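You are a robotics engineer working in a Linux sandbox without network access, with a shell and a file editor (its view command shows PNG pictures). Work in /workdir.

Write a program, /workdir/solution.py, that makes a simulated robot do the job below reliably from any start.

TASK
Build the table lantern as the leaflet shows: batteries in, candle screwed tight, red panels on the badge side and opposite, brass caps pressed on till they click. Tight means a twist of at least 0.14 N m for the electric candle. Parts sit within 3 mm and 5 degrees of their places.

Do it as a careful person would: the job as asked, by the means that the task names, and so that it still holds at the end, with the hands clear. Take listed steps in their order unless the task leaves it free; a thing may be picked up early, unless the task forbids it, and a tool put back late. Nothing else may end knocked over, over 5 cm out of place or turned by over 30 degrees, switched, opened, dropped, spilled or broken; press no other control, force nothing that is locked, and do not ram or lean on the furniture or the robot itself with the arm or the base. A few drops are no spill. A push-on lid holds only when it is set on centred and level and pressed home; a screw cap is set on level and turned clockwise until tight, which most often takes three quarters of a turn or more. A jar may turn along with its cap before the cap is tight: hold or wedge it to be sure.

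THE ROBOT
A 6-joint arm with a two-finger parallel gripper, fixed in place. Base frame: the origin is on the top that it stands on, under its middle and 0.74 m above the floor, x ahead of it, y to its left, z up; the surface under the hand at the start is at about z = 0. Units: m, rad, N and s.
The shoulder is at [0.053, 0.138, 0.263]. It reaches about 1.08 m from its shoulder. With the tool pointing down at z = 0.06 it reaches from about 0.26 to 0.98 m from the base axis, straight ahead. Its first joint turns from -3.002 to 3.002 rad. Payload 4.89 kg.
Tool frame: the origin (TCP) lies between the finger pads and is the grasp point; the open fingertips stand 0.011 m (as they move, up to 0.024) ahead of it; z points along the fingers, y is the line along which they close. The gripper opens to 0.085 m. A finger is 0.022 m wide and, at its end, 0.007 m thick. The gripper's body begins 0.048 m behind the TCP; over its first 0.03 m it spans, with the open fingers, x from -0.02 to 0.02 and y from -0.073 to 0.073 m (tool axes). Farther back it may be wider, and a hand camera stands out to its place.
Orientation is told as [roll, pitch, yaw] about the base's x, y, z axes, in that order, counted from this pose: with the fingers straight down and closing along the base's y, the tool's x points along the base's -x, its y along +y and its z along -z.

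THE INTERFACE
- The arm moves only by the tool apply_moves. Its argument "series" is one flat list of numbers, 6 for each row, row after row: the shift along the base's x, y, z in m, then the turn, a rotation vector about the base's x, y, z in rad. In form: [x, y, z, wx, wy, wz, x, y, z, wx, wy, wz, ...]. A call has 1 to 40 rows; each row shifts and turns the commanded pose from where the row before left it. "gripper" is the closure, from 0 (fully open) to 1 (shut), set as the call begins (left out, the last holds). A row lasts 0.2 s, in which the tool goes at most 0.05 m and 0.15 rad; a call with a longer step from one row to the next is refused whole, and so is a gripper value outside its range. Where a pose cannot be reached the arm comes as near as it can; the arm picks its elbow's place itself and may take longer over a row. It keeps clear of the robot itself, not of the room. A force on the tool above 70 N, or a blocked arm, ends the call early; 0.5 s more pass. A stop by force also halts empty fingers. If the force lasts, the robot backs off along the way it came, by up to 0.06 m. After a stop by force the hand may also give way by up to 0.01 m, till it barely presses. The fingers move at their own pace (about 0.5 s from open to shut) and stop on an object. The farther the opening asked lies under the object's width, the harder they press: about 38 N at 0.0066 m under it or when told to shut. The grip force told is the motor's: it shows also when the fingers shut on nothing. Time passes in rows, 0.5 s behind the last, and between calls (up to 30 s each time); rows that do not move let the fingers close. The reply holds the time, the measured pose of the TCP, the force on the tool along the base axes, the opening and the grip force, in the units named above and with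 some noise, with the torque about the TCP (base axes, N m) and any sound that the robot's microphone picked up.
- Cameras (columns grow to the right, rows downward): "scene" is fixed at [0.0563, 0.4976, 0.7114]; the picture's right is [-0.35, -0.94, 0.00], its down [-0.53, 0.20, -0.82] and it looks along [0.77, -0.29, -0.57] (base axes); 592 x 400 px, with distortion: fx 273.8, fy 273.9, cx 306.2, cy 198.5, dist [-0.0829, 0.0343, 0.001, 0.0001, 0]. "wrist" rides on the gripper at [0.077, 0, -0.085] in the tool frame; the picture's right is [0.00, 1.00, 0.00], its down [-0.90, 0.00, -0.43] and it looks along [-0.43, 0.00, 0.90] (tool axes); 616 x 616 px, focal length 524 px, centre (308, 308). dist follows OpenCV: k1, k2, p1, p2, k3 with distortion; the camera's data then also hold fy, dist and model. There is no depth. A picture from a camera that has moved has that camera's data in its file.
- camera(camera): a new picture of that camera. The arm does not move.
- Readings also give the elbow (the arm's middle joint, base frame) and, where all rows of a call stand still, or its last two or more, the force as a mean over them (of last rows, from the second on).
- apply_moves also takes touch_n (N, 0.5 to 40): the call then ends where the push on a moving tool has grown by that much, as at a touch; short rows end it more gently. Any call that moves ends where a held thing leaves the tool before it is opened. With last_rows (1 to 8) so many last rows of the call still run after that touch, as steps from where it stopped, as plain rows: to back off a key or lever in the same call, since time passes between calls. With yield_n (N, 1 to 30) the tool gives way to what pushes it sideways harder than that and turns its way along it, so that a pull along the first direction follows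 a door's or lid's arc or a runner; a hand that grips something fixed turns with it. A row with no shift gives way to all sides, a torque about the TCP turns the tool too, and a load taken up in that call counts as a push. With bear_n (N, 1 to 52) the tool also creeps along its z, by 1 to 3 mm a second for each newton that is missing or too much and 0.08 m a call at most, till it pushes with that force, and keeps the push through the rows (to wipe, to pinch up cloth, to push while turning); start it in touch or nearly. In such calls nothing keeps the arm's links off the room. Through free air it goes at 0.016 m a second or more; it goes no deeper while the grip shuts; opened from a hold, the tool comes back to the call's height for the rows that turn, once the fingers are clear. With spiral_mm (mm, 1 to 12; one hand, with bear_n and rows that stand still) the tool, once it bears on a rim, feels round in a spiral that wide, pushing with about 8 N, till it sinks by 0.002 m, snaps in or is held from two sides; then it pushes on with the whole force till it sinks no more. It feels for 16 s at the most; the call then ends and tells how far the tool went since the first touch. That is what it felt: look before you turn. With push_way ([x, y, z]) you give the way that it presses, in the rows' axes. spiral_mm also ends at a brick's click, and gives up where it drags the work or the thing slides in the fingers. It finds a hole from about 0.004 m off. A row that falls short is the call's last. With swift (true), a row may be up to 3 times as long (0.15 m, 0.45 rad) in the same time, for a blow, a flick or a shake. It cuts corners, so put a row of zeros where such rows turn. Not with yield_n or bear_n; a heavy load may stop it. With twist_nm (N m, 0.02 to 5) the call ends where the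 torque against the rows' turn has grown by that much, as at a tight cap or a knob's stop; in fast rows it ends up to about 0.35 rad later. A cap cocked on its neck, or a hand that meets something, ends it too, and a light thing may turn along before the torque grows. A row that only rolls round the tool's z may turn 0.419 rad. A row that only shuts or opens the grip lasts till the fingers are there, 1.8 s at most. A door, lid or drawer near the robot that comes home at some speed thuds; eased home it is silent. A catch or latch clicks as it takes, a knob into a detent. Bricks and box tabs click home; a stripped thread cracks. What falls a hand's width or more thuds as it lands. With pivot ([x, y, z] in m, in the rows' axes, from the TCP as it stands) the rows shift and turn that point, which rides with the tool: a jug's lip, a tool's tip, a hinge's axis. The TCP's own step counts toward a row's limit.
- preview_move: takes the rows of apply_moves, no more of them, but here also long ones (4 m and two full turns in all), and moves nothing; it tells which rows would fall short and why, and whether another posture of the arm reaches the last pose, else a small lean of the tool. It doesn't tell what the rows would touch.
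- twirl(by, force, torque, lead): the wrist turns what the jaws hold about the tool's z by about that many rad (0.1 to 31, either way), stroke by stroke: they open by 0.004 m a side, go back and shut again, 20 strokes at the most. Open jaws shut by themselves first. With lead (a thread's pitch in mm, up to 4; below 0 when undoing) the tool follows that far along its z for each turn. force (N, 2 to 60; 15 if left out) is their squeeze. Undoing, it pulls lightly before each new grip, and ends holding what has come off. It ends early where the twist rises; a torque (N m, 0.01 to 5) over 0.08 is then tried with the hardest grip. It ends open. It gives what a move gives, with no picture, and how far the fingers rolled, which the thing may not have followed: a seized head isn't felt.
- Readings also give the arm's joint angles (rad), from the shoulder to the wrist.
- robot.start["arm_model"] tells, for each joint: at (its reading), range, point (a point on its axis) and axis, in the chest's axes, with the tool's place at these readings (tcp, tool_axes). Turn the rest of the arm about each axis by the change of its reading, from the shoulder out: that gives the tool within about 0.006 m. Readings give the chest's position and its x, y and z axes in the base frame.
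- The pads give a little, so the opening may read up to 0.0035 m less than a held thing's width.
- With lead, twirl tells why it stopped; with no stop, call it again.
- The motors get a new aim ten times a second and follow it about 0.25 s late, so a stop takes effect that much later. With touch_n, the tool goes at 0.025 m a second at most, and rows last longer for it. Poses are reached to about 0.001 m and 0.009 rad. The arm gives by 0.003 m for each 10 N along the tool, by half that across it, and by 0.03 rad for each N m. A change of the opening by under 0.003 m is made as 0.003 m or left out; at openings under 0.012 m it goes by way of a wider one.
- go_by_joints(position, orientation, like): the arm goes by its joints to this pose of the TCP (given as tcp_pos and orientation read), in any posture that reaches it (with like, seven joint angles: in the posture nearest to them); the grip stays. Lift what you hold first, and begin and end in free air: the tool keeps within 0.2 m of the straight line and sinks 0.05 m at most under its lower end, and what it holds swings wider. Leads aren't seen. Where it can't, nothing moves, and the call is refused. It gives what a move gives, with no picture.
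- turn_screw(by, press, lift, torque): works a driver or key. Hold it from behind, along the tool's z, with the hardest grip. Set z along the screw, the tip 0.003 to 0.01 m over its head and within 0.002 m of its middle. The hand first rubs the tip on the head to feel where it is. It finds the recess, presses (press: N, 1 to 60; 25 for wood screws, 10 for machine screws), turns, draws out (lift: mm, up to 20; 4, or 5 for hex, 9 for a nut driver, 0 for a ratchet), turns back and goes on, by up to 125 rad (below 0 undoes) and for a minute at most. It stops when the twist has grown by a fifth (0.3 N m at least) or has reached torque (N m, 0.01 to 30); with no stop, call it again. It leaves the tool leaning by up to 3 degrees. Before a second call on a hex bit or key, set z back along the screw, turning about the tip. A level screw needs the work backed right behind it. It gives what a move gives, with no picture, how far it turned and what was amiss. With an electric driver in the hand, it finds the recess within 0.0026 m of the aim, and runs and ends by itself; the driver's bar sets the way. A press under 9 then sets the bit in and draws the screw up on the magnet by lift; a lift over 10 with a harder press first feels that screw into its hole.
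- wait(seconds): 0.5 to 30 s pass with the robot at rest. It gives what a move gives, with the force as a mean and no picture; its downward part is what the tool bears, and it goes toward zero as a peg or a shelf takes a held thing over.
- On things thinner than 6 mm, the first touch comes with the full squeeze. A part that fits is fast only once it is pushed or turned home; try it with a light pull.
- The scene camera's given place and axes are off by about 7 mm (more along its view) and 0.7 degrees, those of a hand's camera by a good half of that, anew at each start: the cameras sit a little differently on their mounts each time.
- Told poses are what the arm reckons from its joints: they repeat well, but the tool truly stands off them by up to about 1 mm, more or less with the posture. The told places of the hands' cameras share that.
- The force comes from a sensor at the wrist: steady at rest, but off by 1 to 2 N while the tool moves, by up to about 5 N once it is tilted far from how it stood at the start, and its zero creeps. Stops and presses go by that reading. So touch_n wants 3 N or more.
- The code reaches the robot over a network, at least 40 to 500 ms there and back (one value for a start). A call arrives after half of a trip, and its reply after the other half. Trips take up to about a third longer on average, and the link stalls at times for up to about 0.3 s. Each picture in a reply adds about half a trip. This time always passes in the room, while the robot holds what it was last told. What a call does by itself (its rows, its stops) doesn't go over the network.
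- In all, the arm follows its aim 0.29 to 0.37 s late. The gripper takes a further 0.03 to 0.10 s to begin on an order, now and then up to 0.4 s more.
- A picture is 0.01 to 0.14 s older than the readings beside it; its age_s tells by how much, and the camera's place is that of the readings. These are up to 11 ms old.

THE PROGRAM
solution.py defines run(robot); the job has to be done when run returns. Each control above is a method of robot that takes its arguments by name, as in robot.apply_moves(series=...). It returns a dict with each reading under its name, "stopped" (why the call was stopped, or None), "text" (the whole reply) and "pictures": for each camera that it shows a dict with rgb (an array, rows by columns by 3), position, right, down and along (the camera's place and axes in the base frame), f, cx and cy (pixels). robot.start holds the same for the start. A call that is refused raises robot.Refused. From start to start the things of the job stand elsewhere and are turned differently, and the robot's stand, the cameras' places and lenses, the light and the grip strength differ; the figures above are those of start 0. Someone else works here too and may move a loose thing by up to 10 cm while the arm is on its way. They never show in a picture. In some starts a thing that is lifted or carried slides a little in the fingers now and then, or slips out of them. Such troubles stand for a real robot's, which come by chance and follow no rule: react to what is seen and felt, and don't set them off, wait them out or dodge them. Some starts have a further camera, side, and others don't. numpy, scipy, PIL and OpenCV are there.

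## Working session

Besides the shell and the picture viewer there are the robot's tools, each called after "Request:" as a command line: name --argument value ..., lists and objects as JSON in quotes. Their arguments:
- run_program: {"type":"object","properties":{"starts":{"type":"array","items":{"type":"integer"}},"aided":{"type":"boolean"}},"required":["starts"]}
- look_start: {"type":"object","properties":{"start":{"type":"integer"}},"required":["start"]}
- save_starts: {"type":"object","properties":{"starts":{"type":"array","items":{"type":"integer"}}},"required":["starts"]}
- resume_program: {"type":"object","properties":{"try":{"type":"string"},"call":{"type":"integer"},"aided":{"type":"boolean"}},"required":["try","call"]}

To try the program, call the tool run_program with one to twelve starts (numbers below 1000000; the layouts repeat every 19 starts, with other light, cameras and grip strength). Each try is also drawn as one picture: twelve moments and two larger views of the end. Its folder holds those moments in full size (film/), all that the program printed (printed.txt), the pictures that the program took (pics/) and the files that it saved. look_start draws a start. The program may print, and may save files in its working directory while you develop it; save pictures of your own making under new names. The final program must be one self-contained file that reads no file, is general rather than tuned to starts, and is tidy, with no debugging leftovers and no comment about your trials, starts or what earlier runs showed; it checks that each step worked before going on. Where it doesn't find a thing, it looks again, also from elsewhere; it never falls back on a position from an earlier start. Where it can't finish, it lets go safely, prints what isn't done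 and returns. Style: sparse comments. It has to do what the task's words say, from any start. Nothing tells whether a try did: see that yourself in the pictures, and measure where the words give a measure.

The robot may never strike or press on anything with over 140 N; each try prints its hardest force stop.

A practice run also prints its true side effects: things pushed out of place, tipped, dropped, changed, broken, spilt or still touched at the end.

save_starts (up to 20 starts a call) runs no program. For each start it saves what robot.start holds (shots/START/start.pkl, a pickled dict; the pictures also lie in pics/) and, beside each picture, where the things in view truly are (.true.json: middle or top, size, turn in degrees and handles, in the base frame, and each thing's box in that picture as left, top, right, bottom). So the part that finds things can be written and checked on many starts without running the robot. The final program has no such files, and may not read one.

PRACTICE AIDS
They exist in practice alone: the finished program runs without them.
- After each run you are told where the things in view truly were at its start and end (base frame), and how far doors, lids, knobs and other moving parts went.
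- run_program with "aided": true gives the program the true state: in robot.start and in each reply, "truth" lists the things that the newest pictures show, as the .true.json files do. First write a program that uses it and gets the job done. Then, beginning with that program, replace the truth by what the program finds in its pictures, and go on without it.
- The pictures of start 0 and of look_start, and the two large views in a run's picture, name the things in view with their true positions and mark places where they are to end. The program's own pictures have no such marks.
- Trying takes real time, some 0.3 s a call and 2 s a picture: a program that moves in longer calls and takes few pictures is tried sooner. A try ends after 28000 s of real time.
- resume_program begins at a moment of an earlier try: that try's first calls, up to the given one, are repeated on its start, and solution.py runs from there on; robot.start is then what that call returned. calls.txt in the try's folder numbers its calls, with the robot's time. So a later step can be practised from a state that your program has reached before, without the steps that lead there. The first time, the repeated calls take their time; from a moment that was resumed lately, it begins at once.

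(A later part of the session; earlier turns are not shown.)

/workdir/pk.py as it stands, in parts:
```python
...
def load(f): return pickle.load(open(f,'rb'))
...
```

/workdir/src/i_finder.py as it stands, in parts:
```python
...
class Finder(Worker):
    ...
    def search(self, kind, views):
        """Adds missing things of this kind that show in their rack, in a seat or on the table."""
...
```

View /workdir/runs/056_start1005/film.png

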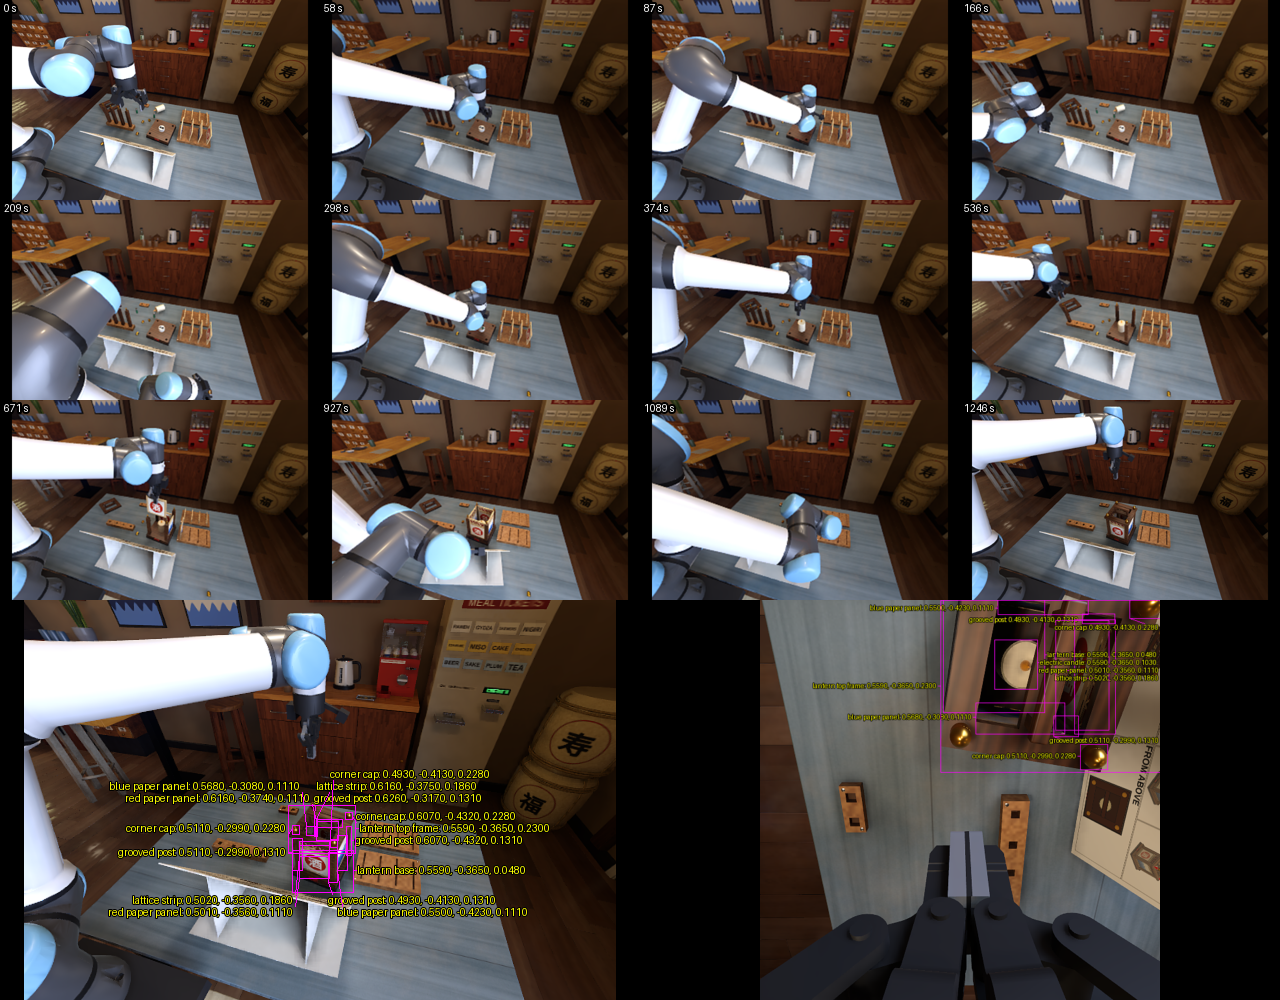

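```bash
cd /workdir && cat harness.py | head -90; cat full.py; cat lg.sh rec.sh raw.sh; cat runs/056_start1000/pics/483_wrist.json | head -c 700
```

```text
# ---- development harness
import pickle, time, base64, zlib, traceback
np.set_printoptions(suppress=True, linewidth=200, precision=2)
CALLS = [0]
VERBOSE = [False]
def desc(T): return f'({T[0,3]*1e3:.1f},{T[1,3]*1e3:.1f},{T[2,3]*1e3:.1f}) yaw {np.degrees(heading(T[:3,0] if abs(T[2,2])>.7 else T[:3,2])):.1f} tilt {np.degrees(np.arccos(np.clip(T[2,2],-1,1))):.1f}'
def diff(T): return 'd(%.1f,%.1f,%.1f)mm r(%.0f,%.0f,%.0f)' % (*T[:3,3]*1e3, *rotvec(T[:3,:3])*1e3)
T0 = time.time()
def log(*a): print(f'[{CALLS[0]} {time.time()-T0:.0f}s]', *[f'{x:.3g}' if isinstance(x, float) else x for x in a], file=LOG, flush=True)
LOG = open('log.txt', 'w')
RAW = open('raw.txt', 'w')
class Counted:
    def __init__(s, robot): s._r = robot; s.start = robot.start; s.Refused = robot.Refused; s.truth = None
    def __getattr__(s, name):
        def call(**k):
            r = getattr(s._r, name)(**k); CALLS[0] += 1
            s.truth = r.get('truth', s.truth)
            if 'tcp_pos' in r:
                ser = np.array(k.get('series', [0]*6)).reshape(-1, 6)
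                print(CALLS[0], name[:5], len(ser), ser.sum(0)*1e3, {a: b for a, b in k.items() if a != 'series'}, 't', r['time_s'], np.array(r['tcp_pos'])*1e3, r['orientation'], 'F', r['contact_force'], 'M', r['torque'], 'w', r['width'], r['grasp_force'], r['stopped'], '|', ' '.join(l for l in r['text'].split('\n') if not l.startswith(('time_s', 'tcp_pos', 'orientation', 'contact_force', 'torque', 'width', 'grasp_force', 'joint angles', 'elbow', 'chest'))), file=RAW, flush=True)
            return r
        return call
_snap = Worker.snap
def snap(self):
    v = _snap(self); v.call = CALLS[0]
    pickle.dump(dict(jpg=cv2.imencode('.jpg', v.rgb, [1, 98, cv2.IMWRITE_JPEG_SAMPLING_FACTOR, cv2.IMWRITE_JPEG_SAMPLING_FACTOR_444])[1], told=v.told, tool=v.tool, width=self.arm.width, f=v.focal, mid=v.middle, state=state(self), truth=self.arm.robot.truth), open('v%03d.pkl' % CALLS[0], 'wb'))
    tr = self.arm.robot.truth
    if tr and self.held:
        tr = tr['things'] if isinstance(tr, dict) else tr
        c = [t for t in tr if self.held.kind in t['name'] and 'rack' not in t['name'] and 'holder' not in t['name'] and 'centre' in t]
        if c:
            t = min(c, key=lambda t: np.linalg.norm(self.held.centre - t['centre'])); d = (t['centre'] - self.held.centre) * 1e3
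            log('  true' if np.linalg.norm(d) < 2.2 else '  TRUE', d.round(1), 'tilt', t['tilt'])
    return v
Worker.snap = snap
def state(w):
    th = w.scene.things
    L = lambda v: v.tolist() if isinstance(v, (np.ndarray, np.generic)) else SEATS.index(v) if isinstance(v, Seat) else v
    return dict(err=w.lens.error.tolist(), cast=w.lens.cast.tolist(), z=float(w.scene.z), outline=L(w.scene.table.outline), aim=w.arm.aim.tolist(), held=th.index(w.held) if w.held in th else None, hold=None if w.hold is None else w.hold.tolist(),
        things=[{k: L(v) for k, v in t.__dict__.items() if k != 'shape'} for t in th], extra={k: L(v) for k, v in w.__dict__.items() if isinstance(v, (bool, int, float, str, np.ndarray)) and k != 'hold'},
        chores=[c.__name__ for c in w.chores], due={k: L(v) for k, v in w.leaflet_due.items()}, last_seen={k: L(v) for k, v in w.last_seen.items()})
def save(w):
    pickle.dump(state(w), open('st%03d.pkl' % CALLS[0], 'wb'))
def restore(w, s):
    w.lens.error, w.lens.cast, w.scene.table.z, w.arm.aim = np.array(s['err']), np.array(s['cast'], np.float32), s['z'], np.array(s['aim'])
    w.scene.things = []; A = lambda d: {k: np.array(v) if isinstance(v, list) else v for k, v in d.items()}
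    for d in s['things']:
        t = Thing(d['kind'], None); t.__dict__.update(A(d)); w.scene.things.append(t)
        if t.seat is not None: t.seat = SEATS[t.seat]
    w.base = (w.scene.all('base') or [None])[0]; w.held = None if s['held'] is None else w.scene.things[s['held']]; w.hold = None if s['hold'] is None else np.array(s['hold'])
    if s.get('outline'): w.scene.table.outline = cv2.boxPoints(cv2.minAreaRect(np.array(s['outline'], np.float32)))
    elif w.scene.all('post rack'):
        P = w.scene.all('post rack')[0].pose; P = level(*P[:3, 3], wrap(heading(P[:3, 1]), PI))
        w.scene.table.outline = carry(P, [(-.27, -.75, 0), (.31, -.75, 0), (.31, .33, 0), (-.27, .33, 0)])[:, :2].astype(np.float32)
    w.__dict__.update(A(s.get('extra', {}))); w.chores = [getattr(w, c) for c in s['chores']]; w.last_seen = A(s['last_seen']); w.leaflet_due = A(s.get('due', {}))
def run(robot):
    w = Builder(Counted(robot))
    if STATE: restore(w, STATE)
    att = w.attempt; n = [0]
    def attempt(a, *k):
        r = att(a, *k); n[0] += w.unsettled and a == w.step
        if n[0] > 14: raise SystemError('dev stop')
        return r
    w.attempt = attempt
    try:
        w.build(); w.finish()
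    except SystemError: pass
    except Exception:
        log(traceback.format_exc()); raise
    log('END', w.arm.reading['time_s'], time.process_time())
#!/bin/bash
# lg.sh run [grep]
cat runs/$1*/log.txt | grep -vE "^  [a-z]" | sed -E 's/^\[([0-9]+) [0-9]+s\] */\1 /; s/ +/ /g; s/\[ /[/g; s/ \]/]/g; s/mm r/r/g; s/-0([,)])/0\1/g; s/np.float64//g' | grep -E "${2:-.}"
#!/bin/bash
# only lines that concern recovery
python3 - "$@" <<'PY'
import sys,re,glob
L=open(glob.glob(f'/workdir/runs/{sys.argv[1]}*')[0]+'/log.txt').read().split('\n')
a=int(sys.argv[2]) if sys.argv[2:] else 0; b=int(sys.argv[3]) if sys.argv[3:] else 9999
show=False; last=None; started=False
for l in L:
    m=re.match(r'\[(\d+) \d+s\] *(.*)',l)
    if not m: 
        if 'Error' in l or 'File' in l: print(l)
        continue
    n,t=int(m[1]),m[2]
    if t.startswith(('INJECTED','SETBACK')): show=started=True
    if t.startswith('TAKE'):
        z=float(re.search(r',([-\d.]+)\)',t)[1]); tilt=float(re.search(r'tilt ([\d.]+)',t)[1]); k=t.split()[1]
        show=started and not (k in('post','panel','strip') and tilt<6 and (23<z<25.6 or 3<z<5.6))
    if show and a<=n<=b and not t.startswith(('lantern','true','push','slots','SETBACK dropped','seen','slid','twist')) and 'slipped out' not in t and t!=last:
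        last=t; t=re.sub(r' \[[-\d. ]{22,}\]$','',t); t=re.sub(r'(\d\d)\.\d',r'\1',t); t=re.sub(r' +',' ',t).replace('mm r','r')
        print(n,t[:110])
PY
#!/bin/bash
# raw.sh run from to
awk -v a=$2 -v b=$3 '$1>=a && $1<=b' runs/$1*/raw.txt | sed -E "s/joints allow a turn about the tool's z of: \[[^]]*\]//; s/ +/ /g; s/\[ /[/g; s/the force on the tool changed by as much as was asked; the commanded pose now lies on the row's line, as far along as the tool got/TOUCH/g; s/, /,/g; s/ None \|/|/; s/0\. 0\. 0\. *\]/]/; s/^([0-9]+) apply/\1/" | awk -F'|' '{ if (length($2)>12 && index($1, substr($2,3,30))>0) print $1; else print $0 }'
{"position": [0.7311, -0.46, 0.3633], "right": [0.8223, -0.5691, 0.0009], "down": [-0.483, -0.6988, -0.5276], "along": [0.3009, 0.4334, -0.8495], "f": 524.3, "cx": 308.0, "cy": 308.0, "age_s": 0.031}
```

```bash
cd /workdir && for r in runs/05[2-5]_*; do ./lg.sh $(basename $r) | grep -A2 'TAKE frame' | tr '\n' ' ' | cut -c1-230; echo; done
```

```text
350 TAKE frame (852.0,232.6,0.0) yaw -146.6 tilt 0.0 0 [0.12 1.04 1.01 2.05 1.57 2.68] 354 confirm d(-0.2,0.0,0.0)r(0,0,-1) 0.853 227 356 gripped 0.014 d(-0.0,0.6,-0.8)r(2,-6,-4) [0.1 -1. 0.1] 33.9 

392 TAKE frame (754.1,56.0,20.6) yaw 37.9 tilt 0.0 0 [-0.11 0.74 1.54 2.29 1.57 -0.78] 395 confirm d(-0.1,-0.3,0.0)r(0,0,1) 0.818 222 397 gripped 0.014 d(-0.1,0.9,-0.7)r(3,-2,-2) [0.1 -0.8 1.2] 35.3 

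397 TAKE frame (810.8,103.3,19.9) yaw -106.3 tilt 0.0 0 [-0.04 0.86 1.31 2.17 1.57 1.81] 400 confirm d(-0.6,0.3,0.0)r(0,0,0) 0.872 228 402 gripped 0.014 d(0.1,-0.0,-1.1)r(0,2,-2) [-0.5 0.1 1.] 43.9 

368 TAKE frame (764.7,-26.2,20.0) yaw 97.3 tilt 0.0 0 [-0.23 0.76 1.51 2.27 1.57 -1.93] 371 confirm d(-0.0,0.1,0.0)r(0,0,0) 0.863 228 373 gripped 0.0141 d(-1.6,-0.4,-0.6)r(2,-4,-3) [0.7 1.3 0.5] 36.7 

410 TAKE frame (781.6,33.9,19.7) yaw -103.0 tilt 0.0 0 [-0.14 0.79 1.45 2.24 1.57 1.66] 413 confirm d(0.4,-0.3,0.0)r(0,0,-1) 0.872 218 415 gripped 0.014 d(-0.7,0.3,-1.0)r(-3,4,0) [-0.1 0.5 1.] 31.4 


466 TAKE frame (799.0,-8.2,20.2) yaw 169.7 tilt 0.0 0 [-0.19 0.83 1.38 2.21 1.57 -0.01] 469 confirm d(-0.0,-0.3,0.0)r(0,0,1) 0.851 219 471 gripped 0.014 d(0.1,-0.1,-0.4)r(0,-2,-1) [-0.1 0.4 0.3] 37.9 

338 TAKE frame (774.7,50.2,20.5) yaw 78.0 tilt 0.0 0 [-0.12 0.78 1.47 2.25 1.57 -1.48] 341 confirm d(-0.2,0.4,0.0)r(0,0,-1) 0.836 223 343 gripped 0.014 d(0.3,0.5,-0.3)r(-2,-2,-5) [0. -0.1 -0.4] 40.4 

402 TAKE frame (743.9,109.9,19.5) yaw 168.0 tilt 0.0 0 [-0.04 0.74 1.56 2.3 1.57 0.17] 405 confirm d(-0.1,0.2,0.0)r(0,0,0) 0.784 220 407 gripped 0.0141 d(1.6,0.0,-0.7)r(-2,-2,2) [-0.9 -1.3 1.8] 31.8 

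334 TAKE frame (672.6,34.7,20.0) yaw 81.3 tilt 0.0 0 [-0.16 0.6 1.82 2.42 1.57 -1.58] 337 confirm d(0.0,-0.1,0.0)r(0,0,-1) 0.839 213 339 gripped 0.014 d(-0.6,0.7,-1.0)r(3,4,-4) [-0.3 0. -0.4] 31.6 

355 TAKE frame (690.0,141.9,19.6) yaw -116.2 tilt 0.0 0 [0.01 0.66 1.72 2.38 1.57 2.04] 358 confirm d(0.5,0.7,0.0)r(0,0,1) 0.882 222 360 gripped 0.0141 d(-0.3,-0.2,-0.5)r(0,-2,4) [-1. 0.8 0.1] 39.7 

358 TAKE frame (814.5,-5.1,20.5) yaw 78.0 tilt 0.0 0 [-0.19 0.86 1.32 2.18 1.57 -1.55] 361 confirm d(0.0,-0.3,0.0)r(0,0,0) 0.787 226 363 gripped 0.014 d(-0.0,0.1,-0.1)r(-5,4,-5) [-0.5 0.3 -0.7] 35.8 


323 TAKE frame (694.5,42.4,19.4) yaw 91.9 tilt 0.0 0 [-0.15 0.65 1.75 2.4 1.57 -1.75] 326 confirm d(0.1,0.6,0.0)r(0,0,0) 0.804 223 328 gripped 0.0136 d(-1.0,0.4,-0.4)r(0,0,0) [0.1 0.7 0.1] 40.9 

416 TAKE frame (810.4,11.8,20.2) yaw 91.9 tilt 0.0 0 [-0.16 0.85 1.34 2.19 1.57 -1.77] 419 confirm d(0.3,-0.1,0.0)r(0,0,1) 0.818 215 421 gripped 0.014 d(-1.5,-1.4,-0.7)r(-2,4,-4) [0.1 0.7 -0.2] 34.5 

347 TAKE frame (757.7,12.0,19.7) yaw -135.7 tilt 0.0 0 [-0.18 0.75 1.54 2.29 1.57 2.19] 350 confirm d(-0.3,0.2,0.0)r(0,0,-1) 0.829 218 352 gripped 0.014 d(0.7,-0.1,-0.7)r(5,3,-3) [0. -1. 2.2] 41.8 

340 TAKE frame (796.2,93.4,19.8) yaw 62.0 tilt 0.0 0 [-0.06 0.84 1.37 2.21 1.57 -1.14] 343 confirm d(-0.1,-0.1,0.0)r(0,0,1) 0.86 217 345 gripped 0.0139 d(-0.1,-0.0,-0.2)r(-3,0,-2) [1.5 -0.9 -0.8] 33.1 

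345 TAKE frame (715.3,136.1,20.1) yaw 145.2 tilt 0.0 0 [0. 0.7 1.64 2.34 1.57 -2.53] 349 confirm d(0.3,0.0,0.0)r(0,0,-1) 0.75 220 351 gripped 0.014 d(-1.3,-0.7,-0.4)r(-4,4,7) [-0.3 0.7 0.1] 31 

357 TAKE frame (710.2,57.2,19.9) yaw 102.7 tilt 0.0 0 [-0.12 0.68 1.7 2.37 1.57 -1.91] 360 confirm d(-0.1,0.3,0.0)r(0,0,0) 0.715 225 362 gripped 0.0137 d(-0.9,1.9,-0.4)r(2,-2,1) [-0.9 0.1 0.9] 42 

375 TAKE frame (851.7,232.0,-0.4) yaw -146.7 tilt 0.0 0 [0.12 1.05 1.01 2.06 1.57 2.68] 378 confirm d(-0.1,-0.1,0.0)r(0,0,1) 0.804 225 380 gripped 0.0137 d(1.1,0.1,-0.1)r(5,4,-2) [-0.1 0.7 -0.3] 38 

351 TAKE frame (753.9,55.6,20.4) yaw 37.8 tilt 0.0 0 [-0.11 0.75 1.55 2.3 1.57 -0.77] 354 confirm d(-0.2,-0.0,0.0)r(0,0,1) 0.843 218 356 gripped 0.0137 d(-1.7,1.1,-0.6)r(2,0,-1) [0.6 0.3 0.4] 37.6 

339 TAKE frame (810.2,104.3,19.7) yaw -106.3 tilt 0.0 0 [-0.04 0.87 1.31 2.18 1.57 1.82] 342 confirm d(0.2,0.4,0.0)r(0,0,1) 0.815 217 344 gripped 0.0141 d(-1.5,-0.5,-0.6)r(-2,2,-5) [0.9 0.5 -0.2] 36.9 

317 TAKE frame (707.0,6.7,20.2) yaw 119.0 tilt 0.0 0 [-0.2 0.67 1.71 2.38 1.57 -2.27] 320 confirm d(0.4,-0.1,0.0)r(0,0,0) 0.858 217 322 gripped 0.0136 d(-1.0,-0.3,-0.6)r(-2,-2,2) [-1. 0.1 0.3] 34.9 

304 TAKE frame (694.6,42.2,21.0) yaw 91.9 tilt 0.0 0 [-0.15 0.65 1.75 2.4 1.57 -1.75] 307 confirm d(0.1,-0.2,0.0)r(0,0,-1) 0.773 217 309 gripped 0.0141 d(0.5,0.8,-1.2)r(2,0,0) [0.9 -0.1 0.1] 31.9 
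```

```bash
cd /workdir && cat > pl.py <<'E'
import sys,glob,json,re,numpy as np
d=glob.glob(f'runs/{sys.argv[1]}*')[0]
calls=[l.split() for l in open(d+'/calls.txt')]
cams=[c for c in calls if c[3]=='camera']
js=sorted(glob.glob(d+'/pics/*wrist.json'),key=lambda f:int(re.search(r'/(\d+)_',f[len(d):])[1]))
print(len(cams),len(js))
a,b=int(sys.argv[2]),int(sys.argv[3])
for f in js:
    n=int(re.search(r'/(\d+)_',f[len(d):])[1]); j=json.load(open(f)); p=np.array(j['position']); al=np.array(j['along'])
    if a<=n<=b: print(n,p.round(3),(p+al*(0.03-p[2])/al[2]).round(3)[:2])
E
python3 pl.py 056_start1000 0 999 | awk 'NR==1 || NR%1==0' | tail -60; ls runs/056_start1000/pics | head -5; ls runs/056_start1000/pics | wc -l
```

```text
68 [0.424 0.107 0.253] [0.48  0.017]
70 [ 0.511 -0.022  0.422] [ 0.552 -0.205]
72 [0.472 0.127 0.421] [ 0.571 -0.031]
75 [0.668 0.022 0.421] [0.48  0.015]
79 [ 0.713 -0.46   0.23 ] [ 0.721 -0.366]
87 [ 0.629 -0.496  0.462] [ 0.728 -0.317]
89 [ 0.624 -0.215  0.462] [ 0.73  -0.392]
93 [ 0.589 -0.245  0.223] [ 0.681 -0.246]
100 [ 0.7  -0.44  0.22] [ 0.707 -0.35 ]
116 [ 0.707 -0.441  0.24 ] [ 0.706 -0.341]
122 [ 0.579 -0.191  0.222] [ 0.668 -0.168]
129 [ 0.701 -0.424  0.219] [ 0.709 -0.335]
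147 [ 0.633 -0.351  0.238] [ 0.731 -0.347]
153 [ 0.562 -0.412  0.217] [ 0.562 -0.398]
161 [ 0.794 -0.284  0.087] [1.368 0.203]
170 [ 0.75  -0.419  0.269] [ 0.685 -0.327]
190 [ 0.539 -0.224  0.329] [ 0.539 -0.08 ]
197 [ 0.754 -0.495  0.302] [ 0.766 -0.366]
205 [ 0.54  -0.017  0.33 ] [ 0.54 -0.16]
211 [ 0.776 -0.228  0.302] [ 0.765 -0.356]
219 [ 0.54  -0.114  0.329] [0.538 0.029]
225 [ 0.569 -0.404  0.301] [ 0.696 -0.414]
233 [0.54  0.093 0.329] [ 0.54  -0.049]
240 [ 0.73  -0.301  0.301] [ 0.6   -0.289]
247 [ 0.656 -0.674  0.278] [ 0.537 -0.665]
255 [ 0.759 -0.436  0.424] [ 0.774 -0.252]
264 [ 0.655 -0.618  0.279] [ 0.538 -0.61 ]
270 [ 0.626 -0.406  0.424] [ 0.815 -0.422]
278 [ 0.656 -0.563  0.279] [ 0.537 -0.554]
284 [ 0.656 -0.276  0.426] [ 0.641 -0.462]
292 [ 0.656 -0.485  0.278] [ 0.538 -0.497]
298 [ 0.788 -0.304  0.424] [ 0.602 -0.29 ]
306 [ 0.714 -0.656  0.233] [ 0.745 -0.664]
314 [ 0.764 -0.367  0.391] [ 0.759 -0.422]
322 [ 0.787 -0.602  0.226] [ 0.737 -0.609]
329 [ 0.646 -0.409  0.373] [ 0.733 -0.416]
336 [ 0.819 -0.547  0.215] [ 0.731 -0.553]
342 [ 0.786 -0.303  0.36 ] [ 0.626 -0.292]
350 [ 0.786 -0.492  0.226] [ 0.737 -0.498]
356 [ 0.652 -0.297  0.373] [ 0.648 -0.383]
364 [ 0.742 -0.058  0.22 ] [0.698 0.021]
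371 [ 0.707 -0.175  0.418] [0.704 0.008]
373 [0.546 0.098 0.418] [0.707 0.007]
376 [ 0.811 -0.065  0.221] [0.765 0.014]
382 [ 0.701 -0.431  0.371] [ 0.712 -0.269]
390 [ 0.82  -0.206  0.194] [ 0.838 -0.13 ]
396 [ 0.586 -0.493  0.322] [0.929 0.004]
402 [ 0.688 -0.347  0.372] [ 0.596 -0.482]
413 [ 0.555 -0.108  0.195] [ 0.575 -0.184]
419 [ 0.609 -0.202  0.175] [0.476 0.072]
425 [ 0.611 -0.231  0.372] [ 0.702 -0.366]
437 [0.57  0.025 0.214] [0.583 0.025]
440 [0.472 0.082 0.195] [0.484 0.005]
446 [ 0.725 -0.211  0.176] [0.59  0.071]
452 [ 0.724 -0.242  0.371] [ 0.822 -0.374]
465 [0.558 0.025 0.213] [0.579 0.025]
470 [0.686 0.14  0.182] [0.678 0.124]
476 [0.748 0.244 0.132] [0.665 0.101]
483 [ 0.731 -0.46   0.363] [ 0.849 -0.29 ]
489 [ 0.799 -0.354  0.371] [ 0.716 -0.494]
000_scene.json
000_scene.png
000_wrist.json
000_wrist.png
003_wrist.json
172
```

```bash
cd /workdir && cat > mp.py <<'E'
import sys,glob,cv2,numpy as np
ims=[]
for a in sys.argv[1:]:
    r,ns=a.split(':'); d=glob.glob(f'runs/{r}*')[0]
    for n in ns.split(','):
        f=sorted(glob.glob(d+'/pics/*wrist.png'))[int(n)] if n[0]=='-' else f'{d}/pics/{int(n):03d}_wrist.png'
        im=cv2.resize(cv2.imread(f),(380,380),interpolation=cv2.INTER_AREA); cv2.putText(im,r[-4:]+' '+f[-13:-10],(4,16),0,.5,(0,255,255),1); ims.append(im)
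c=min(len(ims),4 if len(ims) in(4,7,8) else 3)
while len(ims)%c: ims.append(0*ims[0])
cv2.imwrite('v/a.png',np.vstack([np.hstack(ims[i:i+c]) for i in range(0,len(ims),c)]))
E
python3 pl.py 056_start1005 340 420; python3 mp.py 056_start1000:364,371,376
```

```text
93 94
345 [ 0.474 -0.41   0.361] [ 0.629 -0.433]
359 [ 0.436 -0.512  0.5  ] [ 0.239 -0.401]
361 [ 0.36  -0.306  0.5  ] [ 0.201 -0.149]
364 [ 0.786 -0.658  0.226] [ 0.736 -0.663]
370 [ 0.622 -0.316  0.374] [ 0.535 -0.303]
378 [ 0.82  -0.6    0.213] [ 0.733 -0.608]
384 [ 0.514 -0.28   0.36 ] [ 0.489 -0.437]
398 [ 0.428 -0.456  0.5  ] [ 0.228 -0.355]
400 [ 0.425 -0.224  0.5  ] [ 0.234 -0.108]
404 [0.776 0.094 0.221] [0.701 0.145]
411 [0.837 0.    0.418] [0.711 0.136]
413 [0.535 0.099 0.417] [0.715 0.138]
417 [0.708 0.202 0.221] [0.781 0.149]
```

View /workdir/v/a.png

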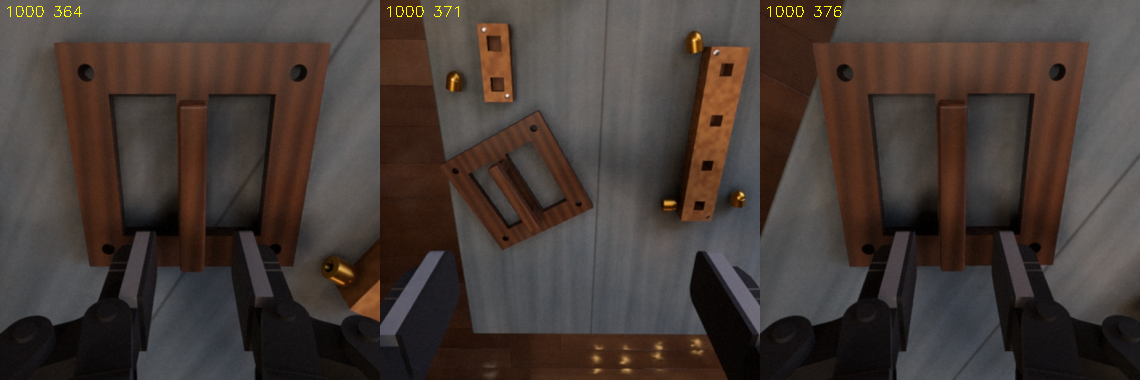

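Request:
run_program --starts '[1006,1007,1008,1009,1010,1011]'

```text
start 1006: the program ran to its end; ended at 1182 s after 495 calls; force stops 0; side effects: none; picture: runs/057_start1006/film.png
truly, at the start (base frame, m): lantern base middle [0.678, -0.339, 0.048], turned 89.0 degrees; lantern battery middle [0.533, -0.09, 0.045], turned 171.0 degrees; lantern battery middle [0.784, -0.379, 0.045], turned -147.0 degrees; grooved post middle [0.59, -0.148, 0.122], turned 90.0 degrees; grooved post middle [0.59, -0.092, 0.122], turned 180.0 degrees; grooved post middle [0.59, -0.038, 0.122], turned 90.0 degrees; grooved post middle [0.59, 0.017, 0.122], turned 0.0 degrees; red paper panel middle [0.63, -0.665, 0.08], turned 180.0 degrees; lattice strip middle [0.795, -0.663, 0.043], turned 180.0 degrees; blue paper panel middle [0.63, -0.61, 0.08], turned -180.0 degrees; lattice strip middle [0.795, -0.608, 0.043], turned 180.0 degrees; red paper panel middle [0.63, -0.555, 0.08], turned 180.0 degrees; lattice strip middle [0.795, -0.553, 0.043], turned 180.0 degrees; blue paper panel middle [0.63, -0.495, 0.08], turned -180.0 degrees; lattice strip middle [0.795, -0.498, 0.043], turned 180.0 degrees; lantern top frame middle [0.711, 0.058, 0.045], turned 103.0 degrees
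truly, at the end (base frame, m): lantern base middle [0.678, -0.339, 0.048], turned 89.0 degrees; lantern battery middle [0.678, -0.348, 0.081], turned -56.0 degrees; grooved post middle [0.735, -0.398, 0.131], turned 89.0 degrees; grooved post middle [0.736, -0.282, 0.131], turned 179.0 degrees; grooved post middle [0.619, -0.397, 0.131], turned -1.0 degrees; grooved post middle [0.62, -0.281, 0.131], turned -91.0 degrees; red paper panel middle [0.735, -0.34, 0.111], turned 89.0 degrees; lattice strip middle [0.677, -0.397, 0.186], turned 179.0 degrees; blue paper panel middle [0.677, -0.397, 0.111], turned -1.0 degrees; lattice strip middle [0.678, -0.281, 0.186], turned 179.0 degrees; red paper panel middle [0.62, -0.339, 0.111], turned -91.0 degrees; lattice strip middle [0.62, -0.339, 0.186], turned -91.0 degrees; blue paper panel middle [0.678, -0.281, 0.111], turned 179.0 degrees; lattice strip middle [0.735, -0.34, 0.186], turned 89.0 degrees; lantern top frame middle [0.678, -0.339, 0.23], turned 89.0 degrees; electric candle middle [0.678, -0.339, 0.103], turned -110.0 degrees
setback: the fingers missed the strip
the lantern is built

start 1007: the program ran to its end; ended at 1190 s after 486 calls; force stops 0; side effects: none; picture: runs/057_start1007/film.png
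truly, at the start (base frame, m): lantern base middle [0.537, 0.071, 0.028], turned 45.0 degrees; lantern battery middle [0.58, -0.055, 0.025], turned 46.0 degrees; lantern battery middle [0.49, 0.206, 0.025], turned -169.0 degrees; grooved post middle [0.596, 0.256, 0.102], turned 45.0 degrees; grooved post middle [0.635, 0.295, 0.102], turned 135.0 degrees; grooved post middle [0.674, 0.334, 0.102], turned 45.0 degrees; grooved post middle [0.712, 0.373, 0.102], turned -45.0 degrees; red paper panel middle [0.258, -0.138, 0.06], turned 135.0 degrees; lattice strip middle [0.377, -0.253, 0.023], turned 135.0 degrees; blue paper panel middle [0.297, -0.099, 0.06], turned 135.0 degrees; lattice strip middle [0.415, -0.214, 0.023], turned 135.0 degrees; red paper panel middle [0.336, -0.06, 0.06], turned 135.0 degrees; lattice strip middle [0.454, -0.175, 0.023], turned 135.0 degrees; blue paper panel middle [0.378, -0.018, 0.06], turned 135.0 degrees; lattice strip middle [0.493, -0.136, 0.023], turned 135.0 degrees; lantern top frame middle [0.852, 0.232, 0.025], turned -147.0 degrees
truly, at the end (base frame, m): lantern base middle [0.535, 0.071, 0.028], turned 45.0 degrees; lantern battery middle [0.541, 0.077, 0.06], turned 90.0 degrees; lantern battery middle [0.53, 0.065, 0.062], turned -121.0 degrees; grooved post middle [0.453, 0.071, 0.111], turned -45.0 degrees; grooved post middle [0.535, -0.011, 0.111], turned 45.0 degrees; grooved post middle [0.535, 0.153, 0.111], turned -135.0 degrees; grooved post middle [0.617, 0.071, 0.111], turned 135.0 degrees; red paper panel middle [0.494, 0.112, 0.091], turned -135.0 degrees; lattice strip middle [0.494, 0.03, 0.166], turned -45.0 degrees; blue paper panel middle [0.494, 0.03, 0.091], turned -45.0 degrees;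 lattice strip middle [0.494, 0.112, 0.166], turned -135.0 degrees; red paper panel middle [0.576, 0.03, 0.091], turned 45.0 degrees; lattice strip middle [0.576, 0.03, 0.166], turned 45.0 degrees; blue paper panel middle [0.576, 0.112, 0.091], turned 135.0 degrees; lattice strip middle [0.576, 0.112, 0.166], turned 135.0 degrees; lantern top frame middle [0.536, 0.072, 0.21], turned -135.0 degrees
setback: the candle is not where it was
the lantern is built

start 1008: the program ran to its end; ended at 1149 s after 450 calls; force stops 0; side effects: none; picture: runs/057_start1008/film.png
truly, at the start (base frame, m): lantern base middle [0.68, -0.32, 0.048], turned 90.0 degrees; lantern battery middle [0.893, 0.029, 0.045], turned -117.0 degrees; lantern battery middle [0.862, -0.25, 0.045], turned 68.0 degrees; grooved post middle [0.59, -0.148, 0.122], turned 90.0 degrees; grooved post middle [0.59, -0.092, 0.122], turned 180.0 degrees; grooved post middle [0.59, -0.038, 0.122], turned 90.0 degrees; grooved post middle [0.59, 0.017, 0.122], turned 0.0 degrees; red paper panel middle [0.63, -0.665, 0.08], turned 180.0 degrees; lattice strip middle [0.795, -0.662, 0.043], turned 180.0 degrees; blue paper panel middle [0.63, -0.61, 0.08], turned -180.0 degrees; lattice strip middle [0.795, -0.607, 0.043], turned 180.0 degrees; red paper panel middle [0.63, -0.555, 0.08], turned 180.0 degrees; lattice strip middle [0.795, -0.552, 0.043], turned 180.0 degrees; blue paper panel middle [0.63, -0.495, 0.08], turned -180.0 degrees; lattice strip middle [0.795, -0.497, 0.043], turned 180.0 degrees; lantern top frame middle [0.754, 0.057, 0.045], turned 38.0 degrees
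truly, at the end (base frame, m): lantern base middle [0.68, -0.319, 0.048], turned 90.0 degrees; grooved post middle [0.738, -0.378, 0.131], turned 90.0 degrees; grooved post middle [0.738, -0.262, 0.131], turned 180.0 degrees; grooved post middle [0.621, -0.377, 0.131], turned 0.0 degrees; grooved post middle [0.622, -0.261, 0.131], turned -91.0 degrees; red paper panel middle [0.738, -0.32, 0.111], turned 89.0 degrees; lattice strip middle [0.622, -0.319, 0.186], turned -90.0 degrees; blue paper panel middle [0.679, -0.378, 0.111], turned 0.0 degrees; lattice strip middle [0.738, -0.32, 0.186], turned 90.0 degrees; red paper panel middle [0.622, -0.319, 0.111], turned -90.0 degrees; lattice strip middle [0.679, -0.378, 0.186], turned 0.0 degrees; blue paper panel middle [0.68, -0.262, 0.111], turned 180.0 degrees; lattice strip middle [0.68, -0.262, 0.186], turned 180.0 degrees; lantern top frame middle [0.68, -0.32, 0.23], turned 89.0 degrees; electric candle middle [0.68, -0.319, 0.103], turned -96.0 degrees; corner cap middle [0.622, -0.261, 0.228], turned -121.0 degrees
the lantern is built

start 1009: the program ran to its end; ended at 1111 s after 472 calls; force stops 0; side effects: none; picture: runs/057_start1009/film.png
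truly, at the start (base frame, m): lantern base middle [0.694, -0.346, 0.048], turned -115.0 degrees; lantern battery middle [0.67, -0.207, 0.045], turned 152.0 degrees; lantern battery middle [0.805, -0.176, 0.045], turned -50.0 degrees; grooved post middle [0.59, -0.148, 0.122], turned 90.0 degrees; grooved post middle [0.59, -0.092, 0.122], turned 180.0 degrees; grooved post middle [0.59, -0.038, 0.122], turned 90.0 degrees; grooved post middle [0.59, 0.017, 0.122], turned 0.0 degrees; red paper panel middle [0.63, -0.665, 0.08], turned 180.0 degrees; lattice strip middle [0.795, -0.663, 0.043], turned 180.0 degrees; blue paper panel middle [0.63, -0.61, 0.08], turned -180.0 degrees; lattice strip middle [0.795, -0.608, 0.043], turned 180.0 degrees; red paper panel middle [0.63, -0.555, 0.08], turned 180.0 degrees; lattice strip middle [0.795, -0.553, 0.043], turned 180.0 degrees; blue paper panel middle [0.63, -0.495, 0.08], turned -180.0 degrees; lattice strip middle [0.795, -0.498, 0.043], turned 180.0 degrees; lantern top frame middle [0.811, 0.104, 0.045], turned 74.0 degrees
truly, at the end (base frame, m): lantern base middle [0.694, -0.346, 0.048], turned -115.0 degrees; grooved post middle [0.723, -0.423, 0.131], turned 65.0 degrees; grooved post middle [0.771, -0.317, 0.131], turned 155.0 degrees; grooved post middle [0.617, -0.375, 0.131], turned -25.0 degrees; grooved post middle [0.665, -0.269, 0.131], turned -114.0 degrees; red paper panel middle [0.747, -0.37, 0.111], turned 65.0 degrees; lattice strip middle [0.642, -0.322, 0.186], turned -114.0 degrees; blue paper panel middle [0.67, -0.399, 0.111], turned -25.0 degrees; lattice strip middle [0.747, -0.37, 0.186], turned 66.0 degrees; red paper panel middle [0.641, -0.322, 0.111], turned -114.0 degrees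; lattice strip middle [0.67, -0.399, 0.186], turned -25.0 degrees; blue paper panel middle [0.718, -0.293, 0.111], turned -25.0 degrees; lattice strip middle [0.718, -0.293, 0.186], turned -25.0 degrees; lantern top frame middle [0.694, -0.346, 0.23], turned 66.0 degrees; electric candle middle [0.694, -0.346, 0.103], turned 58.0 degrees; corner cap middle [0.771, -0.317, 0.228], turned 94.0 degrees
setback: stopped in row 24: the held thing left the tool; the commanded pose is now the measured one
setback: the cap slipped out of the fingers
the lantern is built

start 1010: the program ran to its end; ended at 1215 s after 513 calls; force stops 0; side effects: none; picture: runs/057_start1010/film.png
truly, at the start (base frame, m): lantern base middle [0.66, -0.329, 0.048], turned 171.0 degrees; lantern battery middle [0.545, -0.209, 0.045], turned 152.0 degrees; lantern battery middle [0.847, -0.224, 0.045], turned -47.0 degrees; grooved post middle [0.59, -0.148, 0.122], turned 90.0 degrees; grooved post middle [0.59, -0.092, 0.122], turned 180.0 degrees; grooved post middle [0.59, -0.038, 0.122], turned 90.0 degrees; grooved post middle [0.59, 0.017, 0.122], turned 0.0 degrees; red paper panel middle [0.63, -0.665, 0.08], turned 180.0 degrees; lattice strip middle [0.795, -0.663, 0.043], turned 180.0 degrees; blue paper panel middle [0.63, -0.61, 0.08], turned -180.0 degrees; lattice strip middle [0.795, -0.608, 0.043], turned 180.0 degrees; red paper panel middle [0.63, -0.555, 0.08], turned 180.0 degrees; lattice strip middle [0.795, -0.553, 0.043], turned 180.0 degrees; blue paper panel middle [0.63, -0.495, 0.08], turned -180.0 degrees; lattice strip middle [0.795, -0.498, 0.043], turned 180.0 degrees; lantern top frame middle [0.764, -0.026, 0.045], turned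 97.0 degrees
truly, at the end (base frame, m): lantern base middle [0.66, -0.329, 0.048], turned 171.0 degrees; lantern battery middle [0.653, -0.328, 0.082], turned -26.0 degrees; lantern battery middle [0.668, -0.33, 0.081], turned 125.0 degrees; grooved post middle [0.708, -0.395, 0.131], turned 81.0 degrees; grooved post middle [0.726, -0.281, 0.131], turned 171.0 degrees; grooved post middle [0.593, -0.377, 0.131], turned -9.0 degrees; grooved post middle [0.611, -0.262, 0.131], turned -99.0 degrees; red paper panel middle [0.651, -0.386, 0.111], turned -9.0 degrees; lattice strip middle [0.717, -0.338, 0.186], turned 81.0 degrees; blue paper panel middle [0.717, -0.338, 0.111], turned 81.0 degrees; lattice strip middle [0.651, -0.386, 0.186], turned -9.0 degrees; red paper panel middle [0.669, -0.272, 0.111], turned 171.0 degrees; lattice strip middle [0.669, -0.272, 0.186], turned 171.0 degrees; blue paper panel middle [0.602, -0.32, 0.111], turned -99.0 degrees; lattice strip middle [0.602, -0.32, 0.186], turned -99.0 degrees; lantern top frame middle [0.66, -0.328, 0.23], turned 171.0 degrees
setback: stopped in row 4: the held thing left the tool; the commanded pose is now the measured one
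setback: the cap slipped out of the fingers
setback: the cap slipped out of the fingers
setback: stopped in row 7: the held thing left the tool; the commanded pose is now the measured one
setback: the cap slipped out of the fingers
the lantern is built

start 1011: the program ran to its end; ended at 3090 s after 1035 calls; force stops 0; side effects: none; picture: runs/057_start1011/film.png
truly, at the start (base frame, m): lantern base middle [0.826, -0.351, 0.048], turned -171.0 degrees; lantern battery middle [0.561, -0.338, 0.045], turned 63.0 degrees; lantern battery middle [0.786, -0.14, 0.045], turned 116.0 degrees; grooved post middle [0.59, -0.148, 0.122], turned 90.0 degrees; grooved post middle [0.59, -0.092, 0.122], turned 180.0 degrees; grooved post middle [0.59, -0.038, 0.122], turned 90.0 degrees; grooved post middle [0.59, 0.017, 0.122], turned 0.0 degrees; red paper panel middle [0.63, -0.665, 0.08], turned 180.0 degrees; lattice strip middle [0.795, -0.662, 0.043], turned 180.0 degrees; blue paper panel middle [0.63, -0.61, 0.08], turned -180.0 degrees; lattice strip middle [0.795, -0.607, 0.043], turned 180.0 degrees; red paper panel middle [0.63, -0.555, 0.08], turned 180.0 degrees; lattice strip middle [0.795, -0.552, 0.043], turned 180.0 degrees; blue paper panel middle [0.63, -0.495, 0.08], turned -180.0 degrees; lattice strip middle [0.795, -0.497, 0.043], turned 180.0 degrees; lantern top frame middle [0.782, 0.033, 0.045], turned 77.0 degrees
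truly, at the end (base frame, m): lantern base middle [0.824, -0.309, 0.048], turned -167.0 degrees; lantern battery middle [0.786, -0.14, 0.045], turned 116.0 degrees; grooved post middle [0.59, -0.148, 0.122], turned 90.0 degrees; grooved post middle [0.59, -0.092, 0.122], turned 180.0 degrees; grooved post middle [0.59, -0.038, 0.122], turned 90.0 degrees; grooved post middle [0.59, 0.017, 0.122], turned 0.0 degrees; red paper panel middle [0.63, -0.665, 0.08], turned 180.0 degrees; lattice strip middle [0.795, -0.662, 0.043], turned 180.0 degrees; blue paper panel middle [0.63, -0.61, 0.08], turned -180.0 degrees; lattice strip middle [0.795, -0.607, 0.043], turned 180.0 degrees; red paper panel middle [0.63, -0.555, 0.08], turned 180.0 degrees; lattice strip middle [0.795, -0.552, 0.043], turned 180.0 degrees; blue paper panel middle [0.63, -0.495, 0.08], turned -180.0 degrees; lattice strip middle [0.795, -0.497, 0.043], turned 180.0 degrees; lantern top frame middle [0.782, 0.033, 0.045], turned 77.0 degrees; corner cap middle [0.838, -0.203, 0.029], turned 146.0 degrees
setback: the lantern does not show where it was
setback: the badge or a rack is not to be seen
setback: the badge or a rack is not to be seen
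setback: the badge or a rack is not to be seen
setback: the badge or a rack is not to be seen
setback: the badge or a rack is not to be seen
setback: the badge or a rack is not to be seen
setback: the badge or a rack is not to be seen
setback: the badge or a rack is not to be seen
setback: the badge or a rack is not to be seen
setback: the badge or a rack is not to be seen
setback: the badge or a rack is not to be seen
setback: the badge or a rack is not to be seen
setback: the badge or a rack is not to be seen
setback: the badge or a rack is not to be seen
setback: the badge or a rack is not to be seen
not done: 2 x battery not fitted, 1 x candle not fitted, 4 x post not fitted, 4 x panel not fitted, 4 x strip not fitted, 1 x frame not fitted, 4 x cap not fitted
```

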